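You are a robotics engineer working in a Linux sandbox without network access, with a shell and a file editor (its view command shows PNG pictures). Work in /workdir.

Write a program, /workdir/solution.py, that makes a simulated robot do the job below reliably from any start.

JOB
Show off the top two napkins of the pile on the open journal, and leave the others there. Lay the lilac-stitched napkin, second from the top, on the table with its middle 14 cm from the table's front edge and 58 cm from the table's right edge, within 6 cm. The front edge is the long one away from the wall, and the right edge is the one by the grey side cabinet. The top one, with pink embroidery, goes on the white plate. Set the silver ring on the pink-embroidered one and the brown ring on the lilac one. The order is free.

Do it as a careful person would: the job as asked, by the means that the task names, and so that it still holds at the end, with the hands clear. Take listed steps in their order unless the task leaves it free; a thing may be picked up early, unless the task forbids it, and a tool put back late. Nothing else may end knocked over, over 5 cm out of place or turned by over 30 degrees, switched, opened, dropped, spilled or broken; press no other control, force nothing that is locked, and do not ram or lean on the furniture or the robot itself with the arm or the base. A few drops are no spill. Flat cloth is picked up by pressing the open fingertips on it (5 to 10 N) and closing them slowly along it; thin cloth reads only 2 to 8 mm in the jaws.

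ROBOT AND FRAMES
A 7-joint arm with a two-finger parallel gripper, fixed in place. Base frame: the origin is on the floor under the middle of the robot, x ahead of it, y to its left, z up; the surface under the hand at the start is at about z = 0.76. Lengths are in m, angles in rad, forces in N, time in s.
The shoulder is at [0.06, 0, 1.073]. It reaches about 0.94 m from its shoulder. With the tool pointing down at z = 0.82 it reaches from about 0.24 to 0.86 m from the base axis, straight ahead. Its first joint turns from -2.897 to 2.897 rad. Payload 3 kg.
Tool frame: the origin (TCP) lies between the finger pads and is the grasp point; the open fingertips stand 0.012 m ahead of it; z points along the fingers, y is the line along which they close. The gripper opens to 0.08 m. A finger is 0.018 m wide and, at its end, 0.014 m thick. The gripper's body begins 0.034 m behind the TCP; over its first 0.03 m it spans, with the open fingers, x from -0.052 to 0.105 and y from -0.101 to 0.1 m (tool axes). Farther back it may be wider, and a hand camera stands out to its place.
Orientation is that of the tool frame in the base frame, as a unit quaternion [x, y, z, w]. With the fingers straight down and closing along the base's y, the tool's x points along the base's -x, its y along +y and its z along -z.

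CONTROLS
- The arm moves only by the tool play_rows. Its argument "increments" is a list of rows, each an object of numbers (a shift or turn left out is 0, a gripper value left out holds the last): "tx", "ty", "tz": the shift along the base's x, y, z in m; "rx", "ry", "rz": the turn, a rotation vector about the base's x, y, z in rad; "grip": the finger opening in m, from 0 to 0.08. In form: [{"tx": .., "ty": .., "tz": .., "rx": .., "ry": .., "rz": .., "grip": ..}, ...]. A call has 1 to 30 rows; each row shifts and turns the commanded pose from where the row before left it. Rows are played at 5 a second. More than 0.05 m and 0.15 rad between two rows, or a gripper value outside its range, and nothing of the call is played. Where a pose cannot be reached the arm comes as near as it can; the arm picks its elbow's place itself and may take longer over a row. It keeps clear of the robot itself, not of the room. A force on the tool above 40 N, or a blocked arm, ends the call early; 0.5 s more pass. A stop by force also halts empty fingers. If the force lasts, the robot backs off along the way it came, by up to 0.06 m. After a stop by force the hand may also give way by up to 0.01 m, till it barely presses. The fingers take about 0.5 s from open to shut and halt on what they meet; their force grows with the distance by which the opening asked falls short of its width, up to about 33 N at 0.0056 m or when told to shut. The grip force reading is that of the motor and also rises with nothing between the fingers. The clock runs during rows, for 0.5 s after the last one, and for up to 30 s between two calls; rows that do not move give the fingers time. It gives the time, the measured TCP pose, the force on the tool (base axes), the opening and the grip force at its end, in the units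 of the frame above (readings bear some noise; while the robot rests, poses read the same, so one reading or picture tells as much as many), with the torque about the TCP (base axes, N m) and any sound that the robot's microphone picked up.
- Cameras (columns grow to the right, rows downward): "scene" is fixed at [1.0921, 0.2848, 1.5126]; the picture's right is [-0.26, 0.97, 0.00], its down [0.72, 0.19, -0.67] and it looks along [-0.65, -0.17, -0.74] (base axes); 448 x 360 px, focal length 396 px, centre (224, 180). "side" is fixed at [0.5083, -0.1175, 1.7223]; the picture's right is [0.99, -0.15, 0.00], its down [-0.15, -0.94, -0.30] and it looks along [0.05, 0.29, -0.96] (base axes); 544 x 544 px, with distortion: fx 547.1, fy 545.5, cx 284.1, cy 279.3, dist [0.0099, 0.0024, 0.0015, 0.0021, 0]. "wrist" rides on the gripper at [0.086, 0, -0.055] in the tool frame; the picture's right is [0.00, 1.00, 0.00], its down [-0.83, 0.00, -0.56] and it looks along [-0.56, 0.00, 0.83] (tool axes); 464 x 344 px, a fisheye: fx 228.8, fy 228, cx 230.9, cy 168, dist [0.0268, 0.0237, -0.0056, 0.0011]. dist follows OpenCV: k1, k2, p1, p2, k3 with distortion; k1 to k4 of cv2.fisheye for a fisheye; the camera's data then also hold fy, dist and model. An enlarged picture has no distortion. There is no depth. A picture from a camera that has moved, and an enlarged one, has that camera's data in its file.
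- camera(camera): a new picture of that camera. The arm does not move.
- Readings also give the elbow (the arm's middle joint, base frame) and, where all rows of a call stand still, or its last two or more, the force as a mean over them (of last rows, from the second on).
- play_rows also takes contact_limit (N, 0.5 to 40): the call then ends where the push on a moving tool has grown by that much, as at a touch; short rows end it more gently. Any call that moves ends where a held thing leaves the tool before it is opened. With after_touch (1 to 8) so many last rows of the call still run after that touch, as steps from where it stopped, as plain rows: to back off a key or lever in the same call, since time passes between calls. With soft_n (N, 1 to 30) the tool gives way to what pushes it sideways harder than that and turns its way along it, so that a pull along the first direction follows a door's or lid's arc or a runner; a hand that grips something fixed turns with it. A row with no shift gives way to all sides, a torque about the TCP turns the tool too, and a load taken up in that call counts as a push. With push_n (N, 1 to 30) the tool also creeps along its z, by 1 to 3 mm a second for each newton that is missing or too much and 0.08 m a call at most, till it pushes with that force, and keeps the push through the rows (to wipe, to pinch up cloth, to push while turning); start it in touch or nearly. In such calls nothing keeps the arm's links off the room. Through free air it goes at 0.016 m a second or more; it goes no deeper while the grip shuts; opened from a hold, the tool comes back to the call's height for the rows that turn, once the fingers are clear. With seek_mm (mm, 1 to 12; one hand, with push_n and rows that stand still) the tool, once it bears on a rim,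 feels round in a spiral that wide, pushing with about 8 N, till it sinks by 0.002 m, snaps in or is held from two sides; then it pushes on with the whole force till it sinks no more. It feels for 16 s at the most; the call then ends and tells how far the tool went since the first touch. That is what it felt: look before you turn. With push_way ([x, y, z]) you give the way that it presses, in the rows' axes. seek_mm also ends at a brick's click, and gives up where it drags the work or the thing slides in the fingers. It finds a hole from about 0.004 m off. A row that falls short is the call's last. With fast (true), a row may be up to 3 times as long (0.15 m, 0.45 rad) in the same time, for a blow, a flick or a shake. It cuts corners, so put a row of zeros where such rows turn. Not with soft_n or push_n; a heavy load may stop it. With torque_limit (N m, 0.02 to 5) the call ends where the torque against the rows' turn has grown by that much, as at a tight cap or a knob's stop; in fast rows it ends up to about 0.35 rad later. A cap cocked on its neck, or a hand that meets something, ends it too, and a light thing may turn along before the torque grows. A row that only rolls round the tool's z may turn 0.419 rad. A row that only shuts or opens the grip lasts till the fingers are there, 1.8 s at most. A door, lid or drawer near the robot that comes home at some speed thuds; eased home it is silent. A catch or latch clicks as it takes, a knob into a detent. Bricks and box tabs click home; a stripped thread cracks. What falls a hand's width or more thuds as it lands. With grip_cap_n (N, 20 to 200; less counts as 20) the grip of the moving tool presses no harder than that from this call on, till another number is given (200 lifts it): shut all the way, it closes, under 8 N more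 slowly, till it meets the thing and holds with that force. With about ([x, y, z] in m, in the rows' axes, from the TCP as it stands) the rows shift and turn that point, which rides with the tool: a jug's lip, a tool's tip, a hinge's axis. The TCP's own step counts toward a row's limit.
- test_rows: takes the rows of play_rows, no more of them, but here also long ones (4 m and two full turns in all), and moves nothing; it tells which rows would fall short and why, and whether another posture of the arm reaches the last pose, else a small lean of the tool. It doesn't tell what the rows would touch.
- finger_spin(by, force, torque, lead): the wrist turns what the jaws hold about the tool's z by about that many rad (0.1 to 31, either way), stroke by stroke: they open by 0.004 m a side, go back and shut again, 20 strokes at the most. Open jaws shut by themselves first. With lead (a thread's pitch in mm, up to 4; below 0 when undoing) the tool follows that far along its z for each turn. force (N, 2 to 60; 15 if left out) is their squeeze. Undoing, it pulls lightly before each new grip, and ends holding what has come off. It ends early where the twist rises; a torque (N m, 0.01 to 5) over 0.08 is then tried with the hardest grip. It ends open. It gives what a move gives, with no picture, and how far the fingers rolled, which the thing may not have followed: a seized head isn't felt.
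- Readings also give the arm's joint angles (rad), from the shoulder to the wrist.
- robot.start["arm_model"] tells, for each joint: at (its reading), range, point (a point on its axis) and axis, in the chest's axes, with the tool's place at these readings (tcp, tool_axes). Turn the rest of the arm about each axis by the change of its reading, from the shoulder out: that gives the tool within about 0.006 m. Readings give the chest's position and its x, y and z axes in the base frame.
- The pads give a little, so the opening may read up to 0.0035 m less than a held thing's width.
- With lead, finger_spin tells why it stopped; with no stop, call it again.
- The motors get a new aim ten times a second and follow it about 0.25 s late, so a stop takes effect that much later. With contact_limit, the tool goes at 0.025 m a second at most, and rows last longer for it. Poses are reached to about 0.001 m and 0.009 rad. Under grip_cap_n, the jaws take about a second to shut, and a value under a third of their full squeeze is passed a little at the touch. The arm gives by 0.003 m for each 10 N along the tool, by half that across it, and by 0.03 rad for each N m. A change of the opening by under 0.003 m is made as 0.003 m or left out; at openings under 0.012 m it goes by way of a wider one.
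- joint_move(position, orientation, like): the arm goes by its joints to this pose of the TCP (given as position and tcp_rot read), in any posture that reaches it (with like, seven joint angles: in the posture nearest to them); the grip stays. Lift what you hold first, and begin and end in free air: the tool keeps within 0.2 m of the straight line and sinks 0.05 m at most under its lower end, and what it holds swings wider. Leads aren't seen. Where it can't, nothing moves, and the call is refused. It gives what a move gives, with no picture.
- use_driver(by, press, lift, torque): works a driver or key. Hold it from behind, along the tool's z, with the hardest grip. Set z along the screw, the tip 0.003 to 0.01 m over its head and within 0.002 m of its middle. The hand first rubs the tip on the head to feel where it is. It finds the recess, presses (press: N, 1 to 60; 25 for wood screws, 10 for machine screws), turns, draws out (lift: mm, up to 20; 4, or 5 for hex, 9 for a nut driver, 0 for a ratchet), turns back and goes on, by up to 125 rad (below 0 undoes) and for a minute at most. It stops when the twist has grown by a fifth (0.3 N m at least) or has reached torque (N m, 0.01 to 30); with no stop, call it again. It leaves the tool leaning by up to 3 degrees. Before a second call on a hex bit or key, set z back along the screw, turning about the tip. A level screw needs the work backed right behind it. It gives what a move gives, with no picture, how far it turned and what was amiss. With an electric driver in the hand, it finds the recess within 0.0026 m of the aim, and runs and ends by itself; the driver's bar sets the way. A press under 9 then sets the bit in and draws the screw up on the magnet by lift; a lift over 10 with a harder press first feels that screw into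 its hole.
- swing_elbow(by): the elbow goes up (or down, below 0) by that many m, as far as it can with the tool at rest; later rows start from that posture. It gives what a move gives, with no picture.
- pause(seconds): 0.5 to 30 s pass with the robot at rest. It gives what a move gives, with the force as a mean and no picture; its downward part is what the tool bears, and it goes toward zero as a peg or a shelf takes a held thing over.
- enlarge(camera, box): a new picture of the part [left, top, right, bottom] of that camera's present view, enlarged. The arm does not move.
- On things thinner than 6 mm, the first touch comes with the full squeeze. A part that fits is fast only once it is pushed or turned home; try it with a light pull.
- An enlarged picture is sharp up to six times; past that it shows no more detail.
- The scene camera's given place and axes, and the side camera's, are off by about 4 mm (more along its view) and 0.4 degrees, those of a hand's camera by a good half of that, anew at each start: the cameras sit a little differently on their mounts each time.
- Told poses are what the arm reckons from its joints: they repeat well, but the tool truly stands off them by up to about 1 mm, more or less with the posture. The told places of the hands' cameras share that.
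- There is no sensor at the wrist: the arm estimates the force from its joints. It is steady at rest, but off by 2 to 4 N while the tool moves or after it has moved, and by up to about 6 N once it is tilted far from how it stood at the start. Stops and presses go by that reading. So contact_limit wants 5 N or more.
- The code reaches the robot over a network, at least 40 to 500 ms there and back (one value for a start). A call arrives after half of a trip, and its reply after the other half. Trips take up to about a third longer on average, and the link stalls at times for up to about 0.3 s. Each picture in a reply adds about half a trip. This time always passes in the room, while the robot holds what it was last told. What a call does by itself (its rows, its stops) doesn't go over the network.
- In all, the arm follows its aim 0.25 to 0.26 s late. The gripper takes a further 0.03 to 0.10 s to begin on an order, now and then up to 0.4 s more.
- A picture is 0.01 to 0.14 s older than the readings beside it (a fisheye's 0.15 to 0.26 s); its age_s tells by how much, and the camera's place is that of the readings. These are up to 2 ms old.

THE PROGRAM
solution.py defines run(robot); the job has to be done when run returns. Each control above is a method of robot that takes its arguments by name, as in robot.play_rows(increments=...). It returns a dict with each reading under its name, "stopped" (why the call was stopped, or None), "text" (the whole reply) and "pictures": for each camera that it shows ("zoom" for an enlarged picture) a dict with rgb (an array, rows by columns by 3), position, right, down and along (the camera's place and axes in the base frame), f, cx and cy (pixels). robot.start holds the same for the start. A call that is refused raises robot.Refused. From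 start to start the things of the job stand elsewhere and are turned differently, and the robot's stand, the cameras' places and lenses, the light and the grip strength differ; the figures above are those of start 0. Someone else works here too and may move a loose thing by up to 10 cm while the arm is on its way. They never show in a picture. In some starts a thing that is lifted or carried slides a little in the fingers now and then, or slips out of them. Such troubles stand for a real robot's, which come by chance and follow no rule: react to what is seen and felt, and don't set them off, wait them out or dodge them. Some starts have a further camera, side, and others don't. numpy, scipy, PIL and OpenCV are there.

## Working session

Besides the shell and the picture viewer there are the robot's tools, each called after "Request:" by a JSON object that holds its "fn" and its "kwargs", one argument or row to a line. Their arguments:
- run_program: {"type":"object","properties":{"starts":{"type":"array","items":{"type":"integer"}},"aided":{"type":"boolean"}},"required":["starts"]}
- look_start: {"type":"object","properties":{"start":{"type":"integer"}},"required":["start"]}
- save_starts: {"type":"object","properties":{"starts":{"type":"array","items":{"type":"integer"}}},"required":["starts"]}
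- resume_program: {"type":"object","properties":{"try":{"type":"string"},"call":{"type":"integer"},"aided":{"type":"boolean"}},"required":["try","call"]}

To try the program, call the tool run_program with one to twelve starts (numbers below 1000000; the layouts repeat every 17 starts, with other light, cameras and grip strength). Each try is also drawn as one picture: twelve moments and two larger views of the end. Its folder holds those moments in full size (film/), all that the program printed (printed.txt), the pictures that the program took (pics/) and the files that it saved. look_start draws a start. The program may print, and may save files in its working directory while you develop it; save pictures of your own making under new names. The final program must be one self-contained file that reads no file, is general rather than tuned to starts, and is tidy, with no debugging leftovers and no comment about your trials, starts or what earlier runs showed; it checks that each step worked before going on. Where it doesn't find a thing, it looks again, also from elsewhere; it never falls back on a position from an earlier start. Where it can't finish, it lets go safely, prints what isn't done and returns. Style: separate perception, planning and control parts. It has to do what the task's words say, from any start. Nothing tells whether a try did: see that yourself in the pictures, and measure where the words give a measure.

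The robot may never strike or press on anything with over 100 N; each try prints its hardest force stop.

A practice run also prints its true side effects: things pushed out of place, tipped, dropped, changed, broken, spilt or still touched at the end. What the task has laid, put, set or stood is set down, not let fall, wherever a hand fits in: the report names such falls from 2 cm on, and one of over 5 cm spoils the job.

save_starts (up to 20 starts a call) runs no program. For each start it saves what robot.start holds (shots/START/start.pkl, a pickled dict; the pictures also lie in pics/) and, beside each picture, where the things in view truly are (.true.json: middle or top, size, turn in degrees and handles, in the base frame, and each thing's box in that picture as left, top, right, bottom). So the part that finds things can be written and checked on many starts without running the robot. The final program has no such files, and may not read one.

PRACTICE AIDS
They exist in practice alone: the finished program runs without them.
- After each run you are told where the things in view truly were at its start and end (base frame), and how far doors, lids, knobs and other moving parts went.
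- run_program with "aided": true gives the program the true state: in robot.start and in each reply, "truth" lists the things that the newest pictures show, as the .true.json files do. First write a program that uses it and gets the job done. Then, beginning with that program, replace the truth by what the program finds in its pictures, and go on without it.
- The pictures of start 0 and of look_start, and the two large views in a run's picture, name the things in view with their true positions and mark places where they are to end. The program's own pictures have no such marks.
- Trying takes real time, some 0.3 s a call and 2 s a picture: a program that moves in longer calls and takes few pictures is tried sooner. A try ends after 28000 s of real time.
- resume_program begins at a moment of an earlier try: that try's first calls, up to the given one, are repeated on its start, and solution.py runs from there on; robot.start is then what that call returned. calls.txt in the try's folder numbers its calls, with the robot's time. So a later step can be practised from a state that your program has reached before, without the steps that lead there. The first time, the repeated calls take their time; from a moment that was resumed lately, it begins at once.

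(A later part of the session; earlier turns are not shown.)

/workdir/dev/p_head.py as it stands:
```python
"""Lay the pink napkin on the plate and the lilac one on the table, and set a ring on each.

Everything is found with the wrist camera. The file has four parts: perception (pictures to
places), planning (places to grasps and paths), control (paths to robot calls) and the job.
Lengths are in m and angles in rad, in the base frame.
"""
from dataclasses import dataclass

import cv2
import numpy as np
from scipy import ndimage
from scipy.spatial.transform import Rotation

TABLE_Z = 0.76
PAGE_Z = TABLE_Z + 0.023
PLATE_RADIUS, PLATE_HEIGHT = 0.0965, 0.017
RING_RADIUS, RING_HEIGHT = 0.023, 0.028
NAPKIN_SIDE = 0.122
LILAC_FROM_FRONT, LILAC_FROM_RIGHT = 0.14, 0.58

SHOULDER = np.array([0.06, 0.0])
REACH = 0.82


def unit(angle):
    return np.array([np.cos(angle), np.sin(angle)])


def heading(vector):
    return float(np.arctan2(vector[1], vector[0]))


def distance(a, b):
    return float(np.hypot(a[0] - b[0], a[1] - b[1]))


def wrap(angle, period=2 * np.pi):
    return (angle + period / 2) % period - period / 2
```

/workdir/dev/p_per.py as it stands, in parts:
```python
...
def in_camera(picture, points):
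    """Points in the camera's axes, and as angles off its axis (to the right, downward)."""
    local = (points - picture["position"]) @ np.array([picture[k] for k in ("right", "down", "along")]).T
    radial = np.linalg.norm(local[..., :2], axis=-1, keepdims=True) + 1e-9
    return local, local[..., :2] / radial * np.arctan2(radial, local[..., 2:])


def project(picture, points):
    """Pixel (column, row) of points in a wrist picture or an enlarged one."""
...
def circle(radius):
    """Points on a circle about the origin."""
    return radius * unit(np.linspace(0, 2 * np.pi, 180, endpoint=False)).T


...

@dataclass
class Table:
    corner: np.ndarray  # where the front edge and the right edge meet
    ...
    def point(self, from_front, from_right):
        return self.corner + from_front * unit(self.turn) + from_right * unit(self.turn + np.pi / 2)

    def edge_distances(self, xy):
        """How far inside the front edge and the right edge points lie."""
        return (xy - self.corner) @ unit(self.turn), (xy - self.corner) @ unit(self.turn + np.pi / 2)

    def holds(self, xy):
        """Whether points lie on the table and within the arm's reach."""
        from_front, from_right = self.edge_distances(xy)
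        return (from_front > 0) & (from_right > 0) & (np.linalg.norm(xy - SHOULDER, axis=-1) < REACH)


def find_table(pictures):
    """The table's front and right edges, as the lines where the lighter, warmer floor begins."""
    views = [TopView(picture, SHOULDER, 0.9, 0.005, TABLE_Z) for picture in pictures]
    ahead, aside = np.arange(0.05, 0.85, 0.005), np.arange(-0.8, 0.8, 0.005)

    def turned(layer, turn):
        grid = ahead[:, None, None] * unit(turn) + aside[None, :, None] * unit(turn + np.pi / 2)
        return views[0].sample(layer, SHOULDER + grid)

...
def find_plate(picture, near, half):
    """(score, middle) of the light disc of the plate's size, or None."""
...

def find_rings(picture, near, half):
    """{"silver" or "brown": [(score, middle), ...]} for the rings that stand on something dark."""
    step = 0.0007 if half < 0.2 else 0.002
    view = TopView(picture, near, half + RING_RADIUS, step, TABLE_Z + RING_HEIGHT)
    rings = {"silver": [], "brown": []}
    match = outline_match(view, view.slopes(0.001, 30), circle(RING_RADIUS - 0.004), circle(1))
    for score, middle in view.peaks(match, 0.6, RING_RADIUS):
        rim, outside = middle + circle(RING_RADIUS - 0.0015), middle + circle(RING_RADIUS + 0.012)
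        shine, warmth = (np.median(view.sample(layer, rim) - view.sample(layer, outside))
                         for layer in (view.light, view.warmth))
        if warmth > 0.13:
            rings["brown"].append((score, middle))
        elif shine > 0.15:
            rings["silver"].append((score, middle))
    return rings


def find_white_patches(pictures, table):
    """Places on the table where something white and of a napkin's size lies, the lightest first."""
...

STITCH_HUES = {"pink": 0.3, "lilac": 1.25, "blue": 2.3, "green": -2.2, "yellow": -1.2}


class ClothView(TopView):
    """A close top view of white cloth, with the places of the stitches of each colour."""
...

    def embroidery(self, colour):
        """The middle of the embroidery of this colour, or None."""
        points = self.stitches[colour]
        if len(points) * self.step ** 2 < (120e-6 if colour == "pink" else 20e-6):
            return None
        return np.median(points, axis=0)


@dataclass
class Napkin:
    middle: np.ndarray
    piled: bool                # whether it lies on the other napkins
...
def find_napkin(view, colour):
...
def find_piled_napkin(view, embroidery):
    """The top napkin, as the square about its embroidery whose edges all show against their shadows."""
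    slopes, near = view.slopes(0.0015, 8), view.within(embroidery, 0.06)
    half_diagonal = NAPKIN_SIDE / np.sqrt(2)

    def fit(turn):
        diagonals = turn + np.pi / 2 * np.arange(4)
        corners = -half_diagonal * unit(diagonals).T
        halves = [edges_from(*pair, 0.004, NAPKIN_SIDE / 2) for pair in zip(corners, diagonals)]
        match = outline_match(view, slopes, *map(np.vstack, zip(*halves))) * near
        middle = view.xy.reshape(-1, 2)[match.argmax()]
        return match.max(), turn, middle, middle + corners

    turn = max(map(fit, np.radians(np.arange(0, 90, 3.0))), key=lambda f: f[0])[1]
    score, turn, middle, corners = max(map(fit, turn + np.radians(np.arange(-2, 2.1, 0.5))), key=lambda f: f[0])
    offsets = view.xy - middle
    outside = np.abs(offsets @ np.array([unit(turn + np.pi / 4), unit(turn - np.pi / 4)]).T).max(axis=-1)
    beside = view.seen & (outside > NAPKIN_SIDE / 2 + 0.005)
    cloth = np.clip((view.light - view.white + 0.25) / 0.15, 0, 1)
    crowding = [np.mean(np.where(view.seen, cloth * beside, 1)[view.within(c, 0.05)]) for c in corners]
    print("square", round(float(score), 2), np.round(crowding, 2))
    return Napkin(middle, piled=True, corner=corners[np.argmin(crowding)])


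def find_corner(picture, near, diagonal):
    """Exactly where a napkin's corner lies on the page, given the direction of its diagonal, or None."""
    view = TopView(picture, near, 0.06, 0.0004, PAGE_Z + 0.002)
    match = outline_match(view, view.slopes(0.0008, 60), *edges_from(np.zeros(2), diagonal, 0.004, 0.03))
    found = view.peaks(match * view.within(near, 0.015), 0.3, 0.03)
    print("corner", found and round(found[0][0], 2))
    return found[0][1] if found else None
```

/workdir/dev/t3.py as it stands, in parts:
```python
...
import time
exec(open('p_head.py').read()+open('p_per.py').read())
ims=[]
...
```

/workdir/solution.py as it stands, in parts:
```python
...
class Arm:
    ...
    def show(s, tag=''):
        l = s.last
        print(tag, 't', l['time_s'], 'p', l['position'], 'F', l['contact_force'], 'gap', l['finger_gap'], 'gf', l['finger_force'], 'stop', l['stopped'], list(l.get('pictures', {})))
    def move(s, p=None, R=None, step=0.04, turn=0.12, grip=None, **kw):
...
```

```bash
cd /workdir/dev; python3 - <<'EOF'
s=open('p_per.py').read()
a=s.index('    def embroidery('); b=s.index('@dataclass\nclass Napkin')
s=s[:a]+'''    def embroidery(self, colour):
        """The middle of the densest embroidery of this colour, or None where there is too little."""
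        points = self.stitches[colour]
        seeds = points[::max(1, len(points) // 60)]
        cluster = max((points[np.linalg.norm(points - seed, axis=1) < 0.06] for seed in seeds), key=len, default=[])
        if len(cluster) * self.step ** 2 < LEAST_STITCH_AREA[colour]:
            return None
        return cluster.mean(axis=0)


'''+s[b:]
s=s.replace('''"yellow": -1.2}
''','''"yellow": -1.2}
LEAST_STITCH_AREA = {"pink": 150e-6, "lilac": 55e-6, "blue": 55e-6, "green": 55e-6, "yellow": 55e-6}
''')
s=s.replace('''    print("square", round(float(score), 2), np.round(crowding, 2))''','''    note("square", round(float(score), 2), np.round(crowding, 2))  # DEV''')
s=s.replace('''    print("corner", found and round(found[0][0], 2))''','''    note("corner", found and round(found[0][0], 2))  # DEV''')
s=s.replace('''def find_rings(picture, near, half):''','''def find_rings(picture, near, half):''')
open('p_per.py','w').write(s)
h=open('p_head.py').read()
h=h.replace("from dataclasses import dataclass","from dataclasses import dataclass, replace").replace("import Rotation","import Rotation, Slerp")
open('p_head.py','w').write(h)
EOF
cat > p_plan.py <<'EOF'


# --------------------------------------------------------------------------------- planning

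FINGERTIP = 0.012          # how far the fingertips stand ahead of the TCP
FULL_OPENING = 0.08
CORNER_BITE = 0.019        # a small bite holds all layers of a napkin and misses the one below
CORNER_OPENING = 0.06      # both fingertips land on the page, one on each side of the corner
MIDDLE_OPENING = 0.07
NAPKIN_CARRY_Z = PAGE_Z + 0.18
RING_GRIP_HEIGHT = 0.019   # of the TCP over the ring's foot


@dataclass
class Pose:
    xy: np.ndarray
    z: float
    yaw: float          # the direction in which the wrist camera looks
    pitch: float = 0.0  # above 0 the fingers lean toward the camera's side


@dataclass
class Pinch:
    pose: Pose
    opening: float
    body: float  # how far ahead of the fingers, along the yaw, the napkin's middle lies


def azimuth(xy):
    return heading(xy - SHOULDER)


def within_wrist_range(yaw, xy):
    """The same yaw, counted so that it lies in the range that the last joint has at this place."""
    return azimuth(xy) + 0.9 + wrap(yaw - azimuth(xy) - 0.9)


def lean_limits(xy):
    """The least and the most lean of the fingers toward the base with which the arm reaches xy."""
    radius = distance(xy, SHOULDER)
    return (0.325 - radius) / 0.21, (0.78 - radius) / 0.21


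def missing_lean(xy, lean):
    return float(np.clip(lean, *lean_limits(xy)) - lean)


def reachable_attitude(xy, rotation):
    """The rotation, leaned just enough for the arm to reach xy."""
    outward = unit(azimuth(xy))
    lean = -np.arcsin(rotation.apply([0, 0, 1])[:2] @ outward)
    return Rotation.from_rotvec(np.array([-outward[1], outward[0], 0]) * missing_lean(xy, lean)) * rotation


def path(position, rotation, goal, step, around_base):
    """Shifts and turns, one for each row, that lead from a measured pose to `goal`."""
    start_yaw = within_wrist_range(heading(rotation.apply([-1, 0, 0])), position[:2])
    start_tilt = Rotation.from_euler("z", -start_yaw) * rotation
    tilt = Slerp([0, 1], Rotation.concatenate([start_tilt, Rotation.from_euler("y", np.pi + goal.pitch)]))
    ends = np.array([[*position, start_yaw], [*goal.xy, goal.z, within_wrist_range(goal.yaw, goal.xy)]])
    if around_base:
        ends[:, :2] = [[distance(xy, SHOULDER), azimuth(xy)] for xy in ends[:, :2]]
    count = max(1, int(np.linalg.norm([*goal.xy, goal.z] - position) / step))
    while True:
        places, attitudes = [position], [rotation]
        for share in np.arange(1, count + 1) / count:
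            a, b, z, yaw = ends[0] + share * (ends[1] - ends[0])
            xy = SHOULDER + a * unit(b) if around_base else np.array([a, b])
            places.append([*xy, z])
            attitudes.append(reachable_attitude(xy, Rotation.from_euler("z", yaw) * tilt(share)))
        shifts = np.diff(places, axis=0)
        turns = np.array([(b * a.inv()).as_rotvec() for a, b in zip(attitudes, attitudes[1:])])
        if np.linalg.norm(shifts, axis=1).max() <= step and np.linalg.norm(turns, axis=1).max() <= 0.14:
            return np.hstack([shifts, turns])
        count += 1


def survey_pose(direction, radius):
    return Pose(SHOULDER + radius * unit(direction), 1.18, direction, 0.2)


def look_pose(xy, z=0.95, turn=0.0):
    """A pose from which the wrist camera sees the surroundings of xy from above."""
    radius = np.clip(distance(xy, SHOULDER), 0.28, 0.74)
    return Pose(SHOULDER + radius * unit(azimuth(xy)), z, azimuth(xy) + turn, 0.1)


def corner_pinch(corner, diagonal):
    """A pinch across the tip of a napkin's corner."""
    pose = Pose(corner + CORNER_BITE * unit(diagonal), PAGE_Z + FINGERTIP, diagonal)
    return Pinch(pose, CORNER_OPENING, NAPKIN_SIDE / np.sqrt(2) - CORNER_BITE)


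def middle_pinch(middle, surface):
    """A wide pinch, which gathers all layers of a napkin that lies alone."""
    return Pinch(Pose(middle, surface + FINGERTIP, azimuth(middle)), MIDDLE_OPENING, 0.0)


def lay_poses(target, surface, pinch):
    """Hover, first touch of the hanging cloth and release: the hand draws the napkin out flat."""
    def awkwardness(yaw):
        return 20 * abs(missing_lean(target - pinch.body * unit(yaw), 0)) + yaw - azimuth(target)

    yaw = min(azimuth(target) + np.arange(0, np.pi, 0.1), key=awkwardness)
    end = target - 0.9 * pinch.body * unit(yaw)
    start = end + 1.65 * pinch.body * unit(yaw)
    return [Pose(start, NAPKIN_CARRY_Z, yaw), Pose(start, TABLE_Z + 0.15, yaw),
            Pose(end, TABLE_Z + 0.045, yaw), Pose(end, surface + FINGERTIP + 0.003, yaw)]


@dataclass
class Obstacle:
    xy: np.ndarray
    radius: float
    top: float


def clearance(points, obstacles):
    return min((distance(xy, o.xy) - o.radius for xy in points for o in obstacles), default=1.0)


def ring_pitch(*places):
    """One pitch for a whole carry, so that the ring arrives upright."""
    return max(abs(missing_lean(xy, 0)) for xy in places)


def ring_yaw(xy, pitch, obstacles):
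    """The yaw at which the hand reaches xy at this pitch and the open fingers have most room."""
    def cost(turn):
        across = 0.047 * unit(azimuth(xy) + turn + np.pi / 2)
        room = min(0.035, clearance([xy + across, xy - across], obstacles))
        return abs(missing_lean(xy, pitch * np.cos(turn))) - room + 0.003 * abs(turn)

    return azimuth(xy) + min(np.radians(np.arange(-90, 181, 10)), key=cost)


def ring_carry_height(start, goal, obstacles):
    """The least height of a carried ring's foot that clears everything on the straight way."""
    way = np.linspace(start, goal, 20)
    return max([TABLE_Z + 0.025] + [o.top + 0.012 for o in obstacles if clearance(way, [o]) < 0.07])


def lilac_target(table, plate):
    """The place asked for, shifted within its tolerance where the plate crowds it."""
    goal = table.point(LILAC_FROM_FRONT, LILAC_FROM_RIGHT)
    overlap = PLATE_RADIUS + NAPKIN_SIDE / np.sqrt(2) + 0.01 - distance(goal, plate)
    return goal + np.clip(overlap, 0, 0.035) * unit(heading(goal - plate))


def parking_place(table, ring, obstacles):
    """The nearest free place for a ring along the table's front."""
    places = [table.point(u, v) for u in np.arange(0.08, 0.21, 0.02) for v in np.arange(0.1, 1.1, 0.02)]
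    free = [xy for xy in places if 0.34 < distance(xy, SHOULDER) < 0.72 and clearance([xy], obstacles) > 0.08]
    return min(free, key=lambda xy: distance(xy, ring), default=None)
EOF
cat > p_ctl.py <<'EOF'


# ---------------------------------------------------------------------------------- control

CLEAR_Z = TABLE_Z + 0.13


class Arm:
    def __init__(self, robot):
        self.robot, self.reading = robot, robot.start

    @property
    def position(self):
        return np.array(self.reading["position"])

    @property
    def rotation(self):
        return Rotation.from_quat(self.reading["tcp_rot"])

    def holds_cloth(self):
        return 0.0007 < self.reading["finger_gap"] < 0.02

    def holds_ring(self):
        return abs(self.reading["finger_gap"] - 2 * RING_RADIUS) < 0.008

    def play(self, rows, **options):
        """Play any number of rows, and tell whether they ran to their end."""
        for first in range(0, len(rows), 30):
            self.reading = self.robot.play_rows(increments=rows[first:first + 30], **options)
            trace(self.reading)  # DEV
            if self.reading["stopped"]:
                return False
        return True

    def follow(self, steps, grip=None, **options):
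        rows = [dict(zip(("tx", "ty", "tz", "rx", "ry", "rz"), map(float, step))) for step in steps]
        if grip is not None:
            rows[0]["grip"] = grip
        return self.play(rows, **options)

    def move(self, pose, step=0.045, around_base=False, **options):
        """Go to a pose, and tell whether the hand got there."""
        steps = path(self.position, self.rotation, pose, step, around_base)
        return self.follow(steps, **options) and np.linalg.norm([*pose.xy, pose.z] - self.position) < 0.008

    def move_vertically(self, z, step=0.045, **options):
        rise = z - self.position[2]
        count = int(abs(rise) / step) + 1
        return self.follow([[0, 0, rise / count]] * count, **options)

    def feel_down(self, z, step=0.004, **options):
        """Go down to z, and tell whether the hand touched something on the way."""
        return not self.move_vertically(z, step, contact_limit=5, **options)

    def travel(self, pose):
        """Bring the empty hand to a pose, by a way above the things on the table."""
        if self.position[2] < CLEAR_Z - 0.01:
            self.move_vertically(CLEAR_Z)
        above = replace(pose, z=max(pose.z, CLEAR_Z))
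        if not self.move(above, around_base=True, grip=FULL_OPENING):
            self.change_posture(above)
        if pose.z < above.z:
            self.move(pose, step=0.03)

    def change_posture(self, pose):
        """Reach a pose in free air by the joints, where the arm's present posture falls short."""
        attitude = reachable_attitude(pose.xy, Rotation.from_euler("ZY", [pose.yaw, np.pi + pose.pitch]))
        self.move_vertically(max(self.position[2], CLEAR_Z + 0.1))
        self.reading = self.robot.joint_move(
            position=[*map(float, pose.xy), max(pose.z, CLEAR_Z + 0.1)], orientation=attitude.as_quat().tolist(),
            like=[azimuth(pose.xy), 0.0, 0.0, 2.0, 0.0, 1.2, wrap(azimuth(pose.xy) - pose.yaw + 0.9) - 0.9])
        self.move(pose)

    def grip(self, opening):
        self.play([{"grip": opening}])

    def release(self, opening):
        """Open gently and rise clear."""
        openings = np.arange(opening, self.reading["finger_gap"], -0.007)[::-1]
        self.play([{"grip": float(width)} for width in openings] + [{}])
        self.move_vertically(self.position[2] + 0.04, step=0.02)

    def pinch(self, pinch):
        """Press the open fingertips down, close them slowly, and tell whether they hold cloth."""
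        if not self.feel_down(pinch.pose.z - 0.012, grip=pinch.opening):
            return False
        closing = [{"grip": float(width)} for width in np.linspace(pinch.opening, 0, 13)[1:]]
        self.play([{}] * 4 + closing + [{}] * 2, push_n=6)
        self.grip(0.0)
        note("pinched", self.position.round(4), self.reading["finger_gap"], self.reading["finger_force"])  # DEV
        return self.holds_cloth()


class Camera:
    """The wrist camera, with the error of its mount taken out once that is known."""

    def __init__(self, robot, arm):
        self.robot, self.arm = robot, arm
        self.mount_error = None

    def corrected(self, picture):
        picture = {**picture, **{k: np.array(picture[k], float) for k in ("position", "right", "down", "along")}}
        if self.mount_error is not None:
            picture["position"] += self.arm.rotation.apply(self.mount_error)
        return picture

    def picture(self):
        self.arm.play([{}])
        return self.corrected(self.robot.camera(camera="wrist")["pictures"]["wrist"])

    def enlarged(self, xy, z, radius):
        whole = self.picture()
        outline = xy + circle(radius)
        pixels = project(whole, np.c_[outline, np.full(len(outline), z)])
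        size = np.array(whole["rgb"].shape[1::-1])
        low = np.clip(pixels.min(axis=0), 0, size - 60)
        high = np.clip(pixels.max(axis=0), low + 60, size)
        reply = self.robot.enlarge(camera="wrist", box=[int(v) for v in (*low, *high)])
        return self.corrected(reply["pictures"]["zoom"])

    def calibrate(self, sightings):
        """Take the mount's error from two (place, tool rotation) sightings of one point."""
        (first, first_rotation), (second, second_rotation) = sightings
        turned = (first_rotation.as_matrix() - second_rotation.as_matrix())[:2, :2]
        error = np.linalg.solve(turned, second - first)
        note("mount", (error * 1000).round(1))  # DEV
        if np.linalg.norm(error) < 0.01:
            self.mount_error = np.append(error, 0.0)
EOF
cat > p_job.py <<'EOF'


# -------------------------------------------------------------------------------------- job

ATTEMPTS = 6


class Unfinished(Exception):
    """A step that cannot be completed."""


class Job:
    def __init__(self, robot):
        self.arm = Arm(robot)
        self.camera = Camera(robot, self.arm)
        self.table = self.plate = None
        self.white_patches = []
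        self.rings = {}    # where each ring was last seen or let go
        self.napkins = {}  # likewise each napkin
        self.pile = None

    # Looking

    def survey(self):
        """Look over the table from high up, and from further places while something is missing."""
        directions = np.radians([-30, 10, 50, 90])
        if azimuth(self.arm.position[:2]) > directions.mean():
            directions = directions[::-1]
        rounds = [[survey_pose(d, 0.4) for d in directions],
                  [survey_pose(d, 0.6) for d in np.radians([110, 70, 30, -10, -50, -90])]]
        pictures = []
        for poses in rounds:
            for pose in poses:
                self.arm.travel(pose)
                pictures.append(self.camera.picture())
            self.table = self.table or find_table(pictures)
            if self.table and self.take_stock(pictures):
                return
        if not self.table:
            raise Unfinished("the table's edges were not found")

    def take_stock(self, pictures):
        """Note where the survey's pictures show things, and tell whether they show them all."""
        def best(sightings):
            on_table = [s for s in sightings if s and self.table.holds(s[1])]
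            return max(on_table, key=lambda s: s[0])[1] if on_table else None

        plate = best(find_plate(picture, SHOULDER, REACH) for picture in pictures)
        sightings = [find_rings(picture, SHOULDER, REACH) for picture in pictures]
        rings = {kind: best(s for seen in sightings for s in seen[kind]) for kind in ("silver", "brown")}
        self.rings.update({kind: xy for kind, xy in rings.items() if xy is not None})
        self.plate = self.plate if plate is None else plate
        self.white_patches = find_white_patches(pictures, self.table)
        note("stock", self.table, self.plate, self.rings)  # DEV
        return self.plate is not None and len(self.rings) == 2 and bool(self.white_patches)

    def search(self, name, last_place, detect):
        """Find a thing close up: where it was, from higher up and from the side, then after a survey."""
        for attempt in range(2):
            if attempt or last_place() is None:
                self.survey()
            near = last_place()
            for z, turn in ((0.96, 0.0), (1.08, 0.0), (1.02, 1.5)) if near is not None else ():
                self.arm.travel(look_pose(near, z, turn))
                found = detect(self.camera.picture(), near)
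                if found is not None:
                    return found
        raise Unfinished(f"the {name} was not found")

    def locate_plate(self):
        def detect(picture, near):
            found = find_plate(picture, near, 0.15)
            return found and found[1]

        self.plate = self.search("plate", lambda: self.plate, detect)

    def locate_ring(self, kind):
        self.rings[kind] = self.search(f"{kind} ring", lambda: self.rings.get(kind),
                                       lambda picture, near: self.ring_in(picture, near, kind))

    def ring_in(self, picture, near, kind):
        sightings = find_rings(picture, near, 0.15)[kind]
        note("ring", kind, [(round(s, 2), xy.round(3)) for s, xy in sightings])  # DEV
        return next((xy for _, xy in sightings if self.table.edge_distances(xy)[0] > 0), None)

    def cloth_view(self, xy):
        self.arm.travel(look_pose(xy))
        z = PAGE_Z + 0.005 if self.table.edge_distances(xy)[0] > 0.3 else TABLE_Z + 0.01
        return ClothView(self.camera.enlarged(xy, z, 0.15), xy, z)

    def locate_napkin(self, colour):
        """Look for a napkin where it was and on the pile, then at everything white on the table."""
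        def places():
            yield from (xy for xy in (self.napkins.get(colour), self.pile) if xy is not None)
            if colour in self.napkins:
                self.survey()
            yield from self.white_patches[:6]

        for xy in places():
            napkin = find_napkin(self.cloth_view(xy), colour)
            if napkin and distance(napkin.middle, xy) > 0.06:
                napkin = find_napkin(self.cloth_view(napkin.middle), colour)
            note("napkin", colour, xy.round(3), napkin)  # DEV
            if napkin:
                self.napkins[colour] = napkin.middle
                if napkin.piled:
                    self.pile = napkin.middle
                return napkin
        raise Unfinished(f"the {colour} napkin was not found")

    def sight_corner(self, corner, diagonal, yaw):
        """Measure a napkin's corner from almost straight above it."""
        self.arm.travel(Pose(corner + 0.055 * unit(yaw), CLEAR_Z, yaw))
        return find_corner(self.camera.enlarged(corner, PAGE_Z, 0.05), corner, diagonal)

    def obstacles(self, *without):
        things = {kind: Obstacle(xy, RING_RADIUS, self.surface_at(xy) + RING_HEIGHT) for kind, xy in self.rings.items()}
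        things.update({colour: Obstacle(xy, NAPKIN_SIDE / np.sqrt(2), self.surface_at(xy) + 0.02)
                       for colour, xy in self.napkins.items()})
        things["plate"] = Obstacle(self.plate, PLATE_RADIUS, TABLE_Z + PLATE_HEIGHT)
        return [thing for name, thing in things.items() if name not in without]

    def surface_at(self, xy):
        """About how high the table, the plate or the journal is at xy."""
        if distance(xy, self.plate) < PLATE_RADIUS:
            return TABLE_Z + 0.008
        if self.pile is not None and distance(xy, self.pile) < 0.15:
            return PAGE_Z
        return TABLE_Z

    # Napkins

    def pick_by_corner(self, napkin):
        """Pinch the top napkin of the pile by its free corner; None where that did not work."""
        corner, diagonal = napkin.corner, heading(napkin.middle - napkin.corner)
        sightings = []
        for turn in (np.pi / 2, 0.0) if self.camera.mount_error is None else (0.0,):
            corner = self.sight_corner(corner, diagonal, diagonal + turn)
            if corner is None:
                return None
            sightings.append((corner, self.arm.rotation))
        if len(sightings) == 2:
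            self.camera.calibrate(sightings)
        if len(sightings) == 2 and self.camera.mount_error is not None:
            corner = corner + self.arm.rotation.apply(self.camera.mount_error)[:2]
        pinch = corner_pinch(corner, diagonal)
        self.arm.move(replace(pinch.pose, z=pinch.pose.z + 0.025), step=0.03)
        seen = find_corner(self.camera.picture(), corner, diagonal)
        note("corner at", corner.round(4), "hover", seen if seen is None else ((seen - corner) * 1000).round(1))  # DEV
        if seen is None or distance(seen, corner) > 0.007:
            return None
        return pinch if self.arm.pinch(pinch) else None

    def pick_by_middle(self, napkin):
        pinch = middle_pinch(napkin.middle, self.surface_at(napkin.middle))
        self.arm.travel(replace(pinch.pose, z=pinch.pose.z + 0.04))
        return pinch if self.arm.pinch(pinch) else None

    def carry_napkin(self, colour, pinch):
        """Peel the pinched napkin up, take it to its place and lay it out; stop where it is lost."""
        def go(pose, **options):
            return self.arm.move(pose, **options) and self.arm.holds_cloth()

        ahead = pinch.body * unit(pinch.pose.yaw)
        surface = TABLE_Z + (PLATE_HEIGHT if colour == "pink" else 0)
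        if not (go(replace(pinch.pose, xy=pinch.pose.xy + 0.3 * ahead, z=pinch.pose.z + 0.07), step=0.015)
                and go(replace(pinch.pose, xy=pinch.pose.xy + 0.8 * ahead, z=NAPKIN_CARRY_Z), step=0.02)):
            return
        note("up", self.arm.reading["finger_gap"])  # DEV
        if not go(lay_poses(self.napkin_target(colour), surface, pinch)[0], step=0.035, around_base=True):
            return
        if colour == "pink":
            found = find_plate(self.camera.picture(), self.plate, 0.15)
            note("plate again", found, self.plate)  # DEV
            self.plate = found[1] if found else self.plate
        _, first_touch, drawn_out, low = lay_poses(self.napkin_target(colour), surface, pinch)
        if go(first_touch, step=0.02) and go(drawn_out, step=0.015):
            self.arm.feel_down(low.z)

    def napkin_target(self, colour):
        return self.plate if colour == "pink" else lilac_target(self.table, self.plate)

    def lies_in_place(self, colour, napkin):
        if colour == "pink":
            if not napkin.piled:
                self.locate_plate()
            return not napkin.piled and distance(napkin.middle, self.plate) < 0.035
        goal = self.table.point(LILAC_FROM_FRONT, LILAC_FROM_RIGHT)
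        return not napkin.piled and distance(napkin.middle, goal) < 0.045

    def lay_napkin(self, colour):
        for _ in range(ATTEMPTS):
            napkin = self.locate_napkin(colour)
            if self.lies_in_place(colour, napkin):
                return
            pinch = self.pick_by_corner(napkin) if napkin.piled else self.pick_by_middle(napkin)
            if pinch:
                self.carry_napkin(colour, pinch)
                self.napkins[colour] = self.arm.position[:2] + pinch.body * unit(heading(self.arm.rotation.apply([-1, 0, 0])))
            self.arm.release(0.05)
        raise Unfinished(f"the {colour} napkin is not in its place")

    # Rings

    def pick_ring(self, kind, pitch):
        """Grip a ring from above, following it where it has been moved; tell whether it is held."""
        foot = TABLE_Z
        for _ in range(3):
            xy = self.rings[kind]
            pose = Pose(xy, foot + RING_HEIGHT + FINGERTIP + 0.014, ring_yaw(xy, pitch, self.obstacles(kind)), pitch)
            self.arm.travel(pose)
            seen = self.ring_in(self.camera.picture(), xy, kind)
            if seen is None:
                return False
            self.rings[kind] = seen
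            if distance(seen, xy) < 0.008:
                break
        else:
            return False
        if self.arm.feel_down(foot + RING_GRIP_HEIGHT):
            return False
        self.arm.grip(0.0)
        note("ring gap", self.arm.reading["finger_gap"], self.arm.reading["finger_force"])  # DEV
        return self.arm.holds_ring()

    def move_ring(self, kind, goal):
        """Carry a ring low over the table and set it down at `goal`; tell whether it got there."""
        self.locate_ring(kind)
        pitch = ring_pitch(self.rings[kind], goal)
        if not self.pick_ring(kind, pitch):
            self.arm.release(FULL_OPENING)
            return False
        obstacles = self.obstacles(kind)
        z = ring_carry_height(self.rings[kind], goal, obstacles) + RING_GRIP_HEIGHT
        above = Pose(goal, z, ring_yaw(goal, pitch, [o for o in obstacles if distance(o.xy, goal) > o.radius]), pitch)
        arrived = self.arm.move_vertically(z, step=0.015) and self.arm.holds_ring() and self.arm.move(above, step=0.03)
        if self.arm.holds_ring():
            self.arm.feel_down(TABLE_Z + RING_GRIP_HEIGHT - 0.004, step=0.0025)
        note("ring down", self.arm.position.round(4), self.arm.reading["finger_gap"], self.arm.reading["contact_force"])  # DEV
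        arrived = arrived and self.arm.holds_ring()
        self.rings[kind] = self.arm.position[:2]
        self.arm.release(0.07)
        return arrived

    def set_ring(self, kind, colour):
        for _ in range(ATTEMPTS):
            if self.move_ring(kind, self.napkins[colour]):
                self.cloth_view(self.napkins[colour])
                return
        raise Unfinished(f"the {kind} ring is not on the {colour} napkin")

    def make_room_for_lilac(self):
        """Put any ring that stands where the lilac napkin goes to one side."""
        place = Obstacle(self.napkin_target("lilac"), NAPKIN_SIDE / np.sqrt(2), TABLE_Z)
        for _ in range(ATTEMPTS):
            self.arm.travel(look_pose(place.xy, 1.0))
            picture = self.camera.picture()
            seen = {kind: self.ring_in(picture, place.xy, kind) for kind in self.rings}
            seen = {kind: xy for kind, xy in seen.items() if xy is not None}
            self.rings.update(seen)
            kind = next((kind for kind, xy in seen.items() if clearance([xy], [place]) < RING_RADIUS + 0.025), None)
            if kind is None:
                return
            aside = parking_place(self.table, self.rings[kind], self.obstacles(kind) + [place])
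            if aside is not None:
                self.move_ring(kind, aside)
        raise Unfinished("a ring stands where the lilac napkin goes")


def run(robot):
    job = Job(robot)
    try:
        job.survey()
        job.lay_napkin("pink")
        job.set_ring("silver", "pink")
        job.make_room_for_lilac()
        job.lay_napkin("lilac")
        job.set_ring("brown", "lilac")
        job.cloth_view(job.pile)
    except (Unfinished, robot.Refused) as reason:
        print("Not done:", reason)
    job.arm.move_vertically(1.05)
EOF
cat > p_dev.py <<'EOF'


LOG = []
def note(*a):
    LOG.append(f"{trace.t:6.1f} " + ' '.join(map(str, a)).replace('array', '').replace('np.float64', '')); open('log.txt', 'w').write('\n'.join(LOG) + '\n')
def trace(r):
    trace.t = r['time_s']
    t = [l for l in r['text'].split('\n') if 'reach' in l or 'stopped' in l]
    if t and 'as much as was asked' not in t[0]: note('   STOP', t[0][:200], r['position'], r['finger_gap'])
trace.t = 0
np.set_printoptions(precision=4, suppress=True)
EOF
cat > build.py <<'EOF'
import sys
s=''.join(open(f'/workdir/dev/p_{k}.py').read() for k in ('head','per','plan','ctl','job'))
if 'final' in sys.argv: s=''.join(l for l in s.splitlines(True) if not l.rstrip().endswith('# DEV'))
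else:
    s+=open('/workdir/dev/p_dev.py').read()
    for a in sys.argv[1:]: s+='\n'+open(f'/workdir/dev/{a}').read()
open('/workdir/solution.py','w').write(s); compile(s,'solution.py','exec'); print(len(s.splitlines()),'lines')
EOF
python3 build.py; cd ..; python3 - <<'EOF'
import solution as S, numpy as np
from scipy.spatial.transform import Rotation
r=S.path(np.array([.37,.29,1.07]),Rotation.from_quat([0,1,0,0]),S.survey_pose(1.57,.4),.045,True); print(r.shape, r.sum(0))
print(S.lay_poses(np.array([.351,.013]),.777,S.corner_pinch(np.array([.7,.1]),0)))
EOF
```

```text
898 lines
(12, 6) [-0.3097  0.11    0.11   -0.1275  0.1276  1.57  ]
[Pose(xy=array([0.328 , 0.0579]), z=0.9630000000000001, yaw=np.float64(2.044643856352598), pitch=0.0), Pose(xy=array([0.328 , 0.0579]), z=0.91, yaw=np.float64(2.044643856352598), pitch=0.0), Pose(xy=array([ 0.3786, -0.0409]), z=0.805, yaw=np.float64(2.044643856352598), pitch=0.0), Pose(xy=array([ 0.3786, -0.0409]), z=0.792, yaw=np.float64(2.044643856352598), pitch=0.0)]
```

Request:
{"fn": "run_program", "kwargs": {
  "starts": [0,1,11,110]
}}

```text
start 0: the program ran to its end; ended at 185 s after 121 calls; force stops 0; side effects: none; picture: runs/009_start0/film.png
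truly, at the start (base frame, m): pink stitched napkin middle [0.807, 0.101, 0.791], its own corners [[0.72, 0.101, 0.783], [0.723, 0.096, 0.785], [0.726, 0.099, 0.786], [0.724, 0.102, 0.786]], 27% lying open; white plate middle [0.489, -0.034, 0.768], turned 40.0 degrees; lilac stitched napkin middle [0.834, 0.123, 0.79], its own corners [[0.842, 0.209, 0.789], [0.837, 0.207, 0.79], [0.84, 0.204, 0.791], [0.842, 0.205, 0.791]], 27% lying open; table front strip top [0.495, 0.58, 0.76], turned -90.0 degrees; napkin ring middle [0.501, 0.206, 0.774], turned 124.0 degrees; napkin ring middle [0.4, 0.208, 0.774], turned 78.0 degrees
truly, at the end (base frame, m): pink stitched napkin middle [0.492, -0.041, 0.771], its own corners [[0.41, -0.059, 0.773], [0.413, -0.061, 0.775], [0.415, -0.056, 0.78], [0.415, -0.053, 0.784]], 25% lying open; white plate middle [0.489, -0.034, 0.768], turned 40.0 degrees; lilac stitched napkin middle [0.489, 0.381, 0.764], its own corners [[0.473, 0.39, 0.76], [0.455, 0.406, 0.76], [0.439, 0.444, 0.761], [0.441, 0.445, 0.761]], 26% lying open; table front strip top [0.495, 0.58, 0.76], turned -90.0 degrees; napkin ring middle [0.511, -0.028, 0.782], turned 96.0 degrees; napkin ring middle [0.499, 0.378, 0.776], turned 87.0 degrees; yellow stitched napkin middle [0.866, 0.083, 0.788], its own corners [[0.833, 0.003, 0.783], [0.839, 0.003, 0.785], [0.836, 0.007, 0.786], [0.834, 0.007, 0.786]], 27% lying open; green stitched napkin middle [0.879, 0.16, 0.786], its own corners [[0.904, 0.243, 0.783], [0.899, 0.242, 0.785], [0.901, 0.238, 0.786], [0.904, 0.239, 0.786]], 27% lying open; art journal middle [0.87, 0.117, 0.775], turned -90.0 degrees; right clip lever middle [0.715, 0.021, 0.788], turned to -1.3 degrees (shut -29.0, open 20.0);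 blue stitched napkin middle [0.917, 0.094, 0.785], its own corners [[1.0, 0.069, 0.783], [0.999, 0.074, 0.785], [0.995, 0.072, 0.786], [0.996, 0.069, 0.786]], 27% lying open; stained plastic board middle [0.877, 0.079, 0.767], turned -90.0 degrees; binder clip middle [0.702, 0.012, 0.78], turned -52.0 degrees; glass work board middle [0.916, 0.201, 0.764], turned -90.0 degrees; napkin box lid middle [0.851, 0.344, 0.808], turned to -0.0 degrees (shut 0.0, open 150.0); clear napkin box middle [0.855, 0.345, 0.795], turned -76.0 degrees
truly, parts that move: right clip lever turns from -29 (shut) to 20 (open) degrees: -1.3 at the start, -1.3 to -0.7 on the way, -1.3 at the end; napkin box lid turns from 0 (shut) to 150 (open) degrees: -0 at the start, -0 to -0 on the way, -0 at the end; journal cover turns from 180 (shut) to 0 (open) degrees: -0 at the start, -0 to -0 on the way, -0 at the end; left clip lever turns from -29 (shut) to 20 (open) degrees: -1.4 at the start, -1.4 to -1.4 on the way, -1.4 at the end

start 1: the program ran to its end; ended at 243 s after 184 calls; force stops 0; side effects: napkin ring was let fall 3 cm into its place; picture: runs/009_start1/film.png
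truly, at the start (base frame, m): pink stitched napkin middle [0.707, 0.151, 0.791], its own corners [[0.62, 0.151, 0.783], [0.623, 0.147, 0.785], [0.626, 0.149, 0.786], [0.624, 0.152, 0.786]], 27% lying open; white plate middle [0.396, 0.027, 0.768], turned -130.0 degrees; lilac stitched napkin middle [0.734, 0.173, 0.79], its own corners [[0.742, 0.259, 0.789], [0.737, 0.257, 0.79], [0.74, 0.254, 0.791], [0.742, 0.255, 0.791]], 27% lying open; table front strip top [0.395, 0.63, 0.76], turned -90.0 degrees; napkin ring middle [0.349, 0.549, 0.774], turned 116.0 degrees; napkin ring middle [0.311, 0.347, 0.774], turned 83.0 degrees; right clip lever middle [0.614, 0.07, 0.788], turned to -1.3 degrees (shut -29.0, open 20.0); binder clip middle [0.602, 0.061, 0.78], turned -52.0 degrees; yellow stitched napkin middle [0.765, 0.132, 0.788], its own corners [[0.733, 0.052, 0.783], [0.738, 0.052, 0.785], [0.736, 0.056, 0.786], [0.734, 0.056, 0.786]], 27% lying open; stained plastic board middle [0.777, 0.129, 0.767], turned -90.0 degrees; art journal middle [0.769, 0.166, 0.775], turned -90.0 degrees; green stitched napkin middle [0.779, 0.21, 0.786], its own corners [[0.804, 0.293, 0.783], [0.798, 0.292, 0.785], [0.801, 0.288, 0.786], [0.804, 0.288, 0.786]], 27% lying open; blue stitched napkin middle [0.816, 0.143, 0.785], its own corners [[0.9, 0.118, 0.783], [0.898, 0.124, 0.785], [0.894, 0.121, 0.786], [0.895, 0.119, 0.786]], 27% lying open
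truly, at the end (base frame, m): pink stitched napkin middle [0.403, 0.043, 0.77], its own corners [[0.388, -0.038, 0.772], [0.391, -0.034, 0.778], [0.388, -0.031, 0.779], [0.385, -0.032, 0.781]], 24% lying open; white plate middle [0.396, 0.027, 0.768], turned -130.0 degrees; lilac stitched napkin middle [0.389, 0.433, 0.768], its own corners [[0.409, 0.452, 0.76], [0.392, 0.44, 0.76], [0.381, 0.441, 0.761], [0.323, 0.477, 0.761]], 23% lying open; table front strip top [0.395, 0.63, 0.76], turned -90.0 degrees; napkin ring middle [0.407, 0.034, 0.782], turned 59.0 degrees; napkin ring middle [0.362, 0.351, 0.774], turned 101.0 degrees; left clip lever middle [0.614, 0.45, 0.788], turned to -1.4 degrees (shut -29.0, open 20.0); binder clip middle [0.601, 0.458, 0.78], turned -123.0 degrees
truly, parts that move: right clip lever turns from -29 (shut) to 20 (open) degrees: -1.3 at the start, -1.3 to -0.7 on the way, -1.3 at the end; napkin box lid turns from 0 (shut) to 150 (open) degrees: -0 at the start, -0 to -0 on the way, -0 at the end; journal cover turns from 180 (shut) to 0 (open) degrees: -0 at the start, -0 to -0 on the way, -0 at the end; left clip lever turns from -29 (shut) to 20 (open) degrees: -1.4 at the start, -1.4 to -1.4 on the way, -1.4 at the end
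Not done: the brown ring is not on the lilac napkin

start 11: the program ran to its end; ended at 292 s after 164 calls; force stops 1, the hardest at 40 N; side effects: none; picture: runs/009_start11/film.png
truly, at the start (base frame, m): pink stitched napkin middle [0.707, 0.151, 0.791], its own corners [[0.62, 0.151, 0.783], [0.623, 0.147, 0.785], [0.626, 0.149, 0.786], [0.624, 0.152, 0.786]], 27% lying open; white plate middle [0.351, 0.013, 0.768], turned 105.0 degrees; lilac stitched napkin middle [0.734, 0.173, 0.79], its own corners [[0.742, 0.259, 0.789], [0.737, 0.257, 0.79], [0.74, 0.254, 0.791], [0.742, 0.255, 0.791]], 27% lying open; table front strip top [0.395, 0.63, 0.76], turned -90.0 degrees; napkin ring middle [0.492, 0.278, 0.774], turned 54.0 degrees; napkin ring middle [0.296, 0.349, 0.774], turned -27.0 degrees; left clip lever middle [0.612, 0.448, 0.788], turned to -1.4 degrees (shut -29.0, open 20.0); binder clip middle [0.599, 0.456, 0.78], turned -123.0 degrees; napkin box lid middle [0.75, 0.393, 0.808], turned to -0.0 degrees (shut 0.0, open 150.0)
truly, at the end (base frame, m): pink stitched napkin middle [0.352, 0.008, 0.769], its own corners [[0.382, -0.07, 0.776], [0.382, -0.065, 0.78], [0.382, -0.062, 0.781], [0.378, -0.065, 0.783]], 25% lying open; white plate middle [0.351, 0.013, 0.768], turned 105.0 degrees; lilac stitched napkin middle [0.388, 0.426, 0.764], its own corners [[0.37, 0.431, 0.76], [0.347, 0.437, 0.76], [0.323, 0.472, 0.761], [0.325, 0.474, 0.762]], 25% lying open; table front strip top [0.395, 0.63, 0.76], turned -90.0 degrees; napkin ring middle [0.372, 0.025, 0.782], turned 25.0 degrees; napkin ring middle [0.39, 0.428, 0.777], turned -25.0 degrees; left clip lever middle [0.613, 0.448, 0.788], turned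 to -1.4 degrees (shut -29.0, open 20.0); binder clip middle [0.6, 0.456, 0.78], turned -123.0 degrees; napkin box lid middle [0.751, 0.394, 0.808], turned to -0.0 degrees (shut 0.0, open 150.0); red stitched napkin middle [0.755, 0.396, 0.786], its own corners [[0.681, 0.44, 0.786], [0.68, 0.436, 0.786], [0.685, 0.438, 0.788], [0.685, 0.441, 0.788]], 27% lying open; clear napkin box middle [0.755, 0.395, 0.795], turned -76.0 degrees
truly, parts that move: left clip lever turns from -29 (shut) to 20 (open) degrees: -1.4 at the start, -1.4 to -1.4 on the way, -1.4 at the end; napkin box lid turns from 0 (shut) to 150 (open) degrees: -0 at the start, -0 to -0 on the way, -0 at the end; right clip lever turns from -29 (shut) to 20 (open) degrees: -1.3 at the start, -1.3 to -0.7 on the way, -1.3 at the end; journal cover turns from 180 (shut) to 0 (open) degrees: -0 at the start, -0 to -0 on the way, -0 at the end
Not done: the brown ring was not found

start 110: the program ran to its end; ended at 246 s after 143 calls; force stops 0; side effects: none; picture: runs/009_start110/film.png
truly, at the start (base frame, m): pink stitched napkin middle [0.64, 0.43, 0.791], its own corners [[0.579, 0.369, 0.783], [0.584, 0.368, 0.785], [0.584, 0.371, 0.786], [0.581, 0.372, 0.786]], 27% lying open; white plate middle [0.547, 0.051, 0.768], turned -36.0 degrees; lilac stitched napkin middle [0.644, 0.465, 0.79], its own corners [[0.588, 0.531, 0.789], [0.587, 0.526, 0.79], [0.591, 0.526, 0.791], [0.592, 0.529, 0.791]], 27% lying open; table front strip top [0.081, 0.548, 0.76], turned -45.0 degrees; napkin ring middle [0.372, 0.311, 0.774], turned -144.0 degrees; napkin ring middle [0.251, 0.493, 0.774], turned 27.0 degrees
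truly, at the end (base frame, m): pink stitched napkin middle [0.549, 0.036, 0.77], its own corners [[0.469, 0.012, 0.775], [0.471, 0.01, 0.778], [0.476, 0.007, 0.777], [0.473, 0.013, 0.781]], 26% lying open; white plate middle [0.547, 0.051, 0.768], turned -36.0 degrees; lilac stitched napkin middle [0.207, 0.399, 0.765], its own corners [[0.222, 0.419, 0.76], [0.205, 0.399, 0.76], [0.182, 0.399, 0.76], [0.164, 0.399, 0.761]], 23% lying open; table front strip top [0.081, 0.548, 0.76], turned -45.0 degrees; napkin ring middle [0.571, 0.05, 0.782], turned 176.0 degrees; napkin ring middle [0.216, 0.401, 0.777], turned 25.0 degrees; yellow stitched napkin middle [0.695, 0.459, 0.788], its own corners [[0.729, 0.379, 0.783], [0.732, 0.384, 0.785], [0.728, 0.385, 0.786], [0.726, 0.383, 0.786]], 27% lying open; green stitched napkin middle [0.65, 0.523, 0.786], its own corners [[0.608, 0.599, 0.783], [0.605, 0.595, 0.785], [0.61, 0.594, 0.786], [0.611, 0.596, 0.786]], 27% lying open; art journal middle [0.674, 0.486, 0.775], turned -45.0 degrees; blue stitched napkin middle [0.723, 0.503, 0.785], its own corners [[0.8, 0.545, 0.783], [0.795, 0.547, 0.785], [0.794, 0.543, 0.786], [0.796, 0.541, 0.786]], 27% lying open; stained plastic board middle [0.705, 0.465, 0.767], turned -45.0 degrees; right clip lever middle [0.632, 0.308, 0.788], turned to -1.3 degrees (shut -29.0, open 20.0); glass work board middle [0.647, 0.578, 0.764], turned -45.0 degrees; binder clip middle [0.63, 0.293, 0.78], turned -7.0 degrees; napkin box lid middle [0.499, 0.633, 0.808], turned to -0.0 degrees (shut 0.0, open 150.0); journal cover middle [0.527, 0.634, 0.776], turned to -0.0 degrees (shut 180.0, open 0.0)
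truly, parts that move: right clip lever turns from -29 (shut) to 20 (open) degrees: -1.3 at the start, -1.3 to -0.7 on the way, -1.3 at the end; napkin box lid turns from 0 (shut) to 150 (open) degrees: -0 at the start, -0 to -0 on the way, -0 at the end; journal cover turns from 180 (shut) to 0 (open) degrees: -0 at the start, -0 to -0 on the way, -0 at the end; left clip lever turns from -29 (shut) to 20 (open) degrees: -1.4 at the start, -1.4 to -1.4 on the way, -1.4 at the end
```

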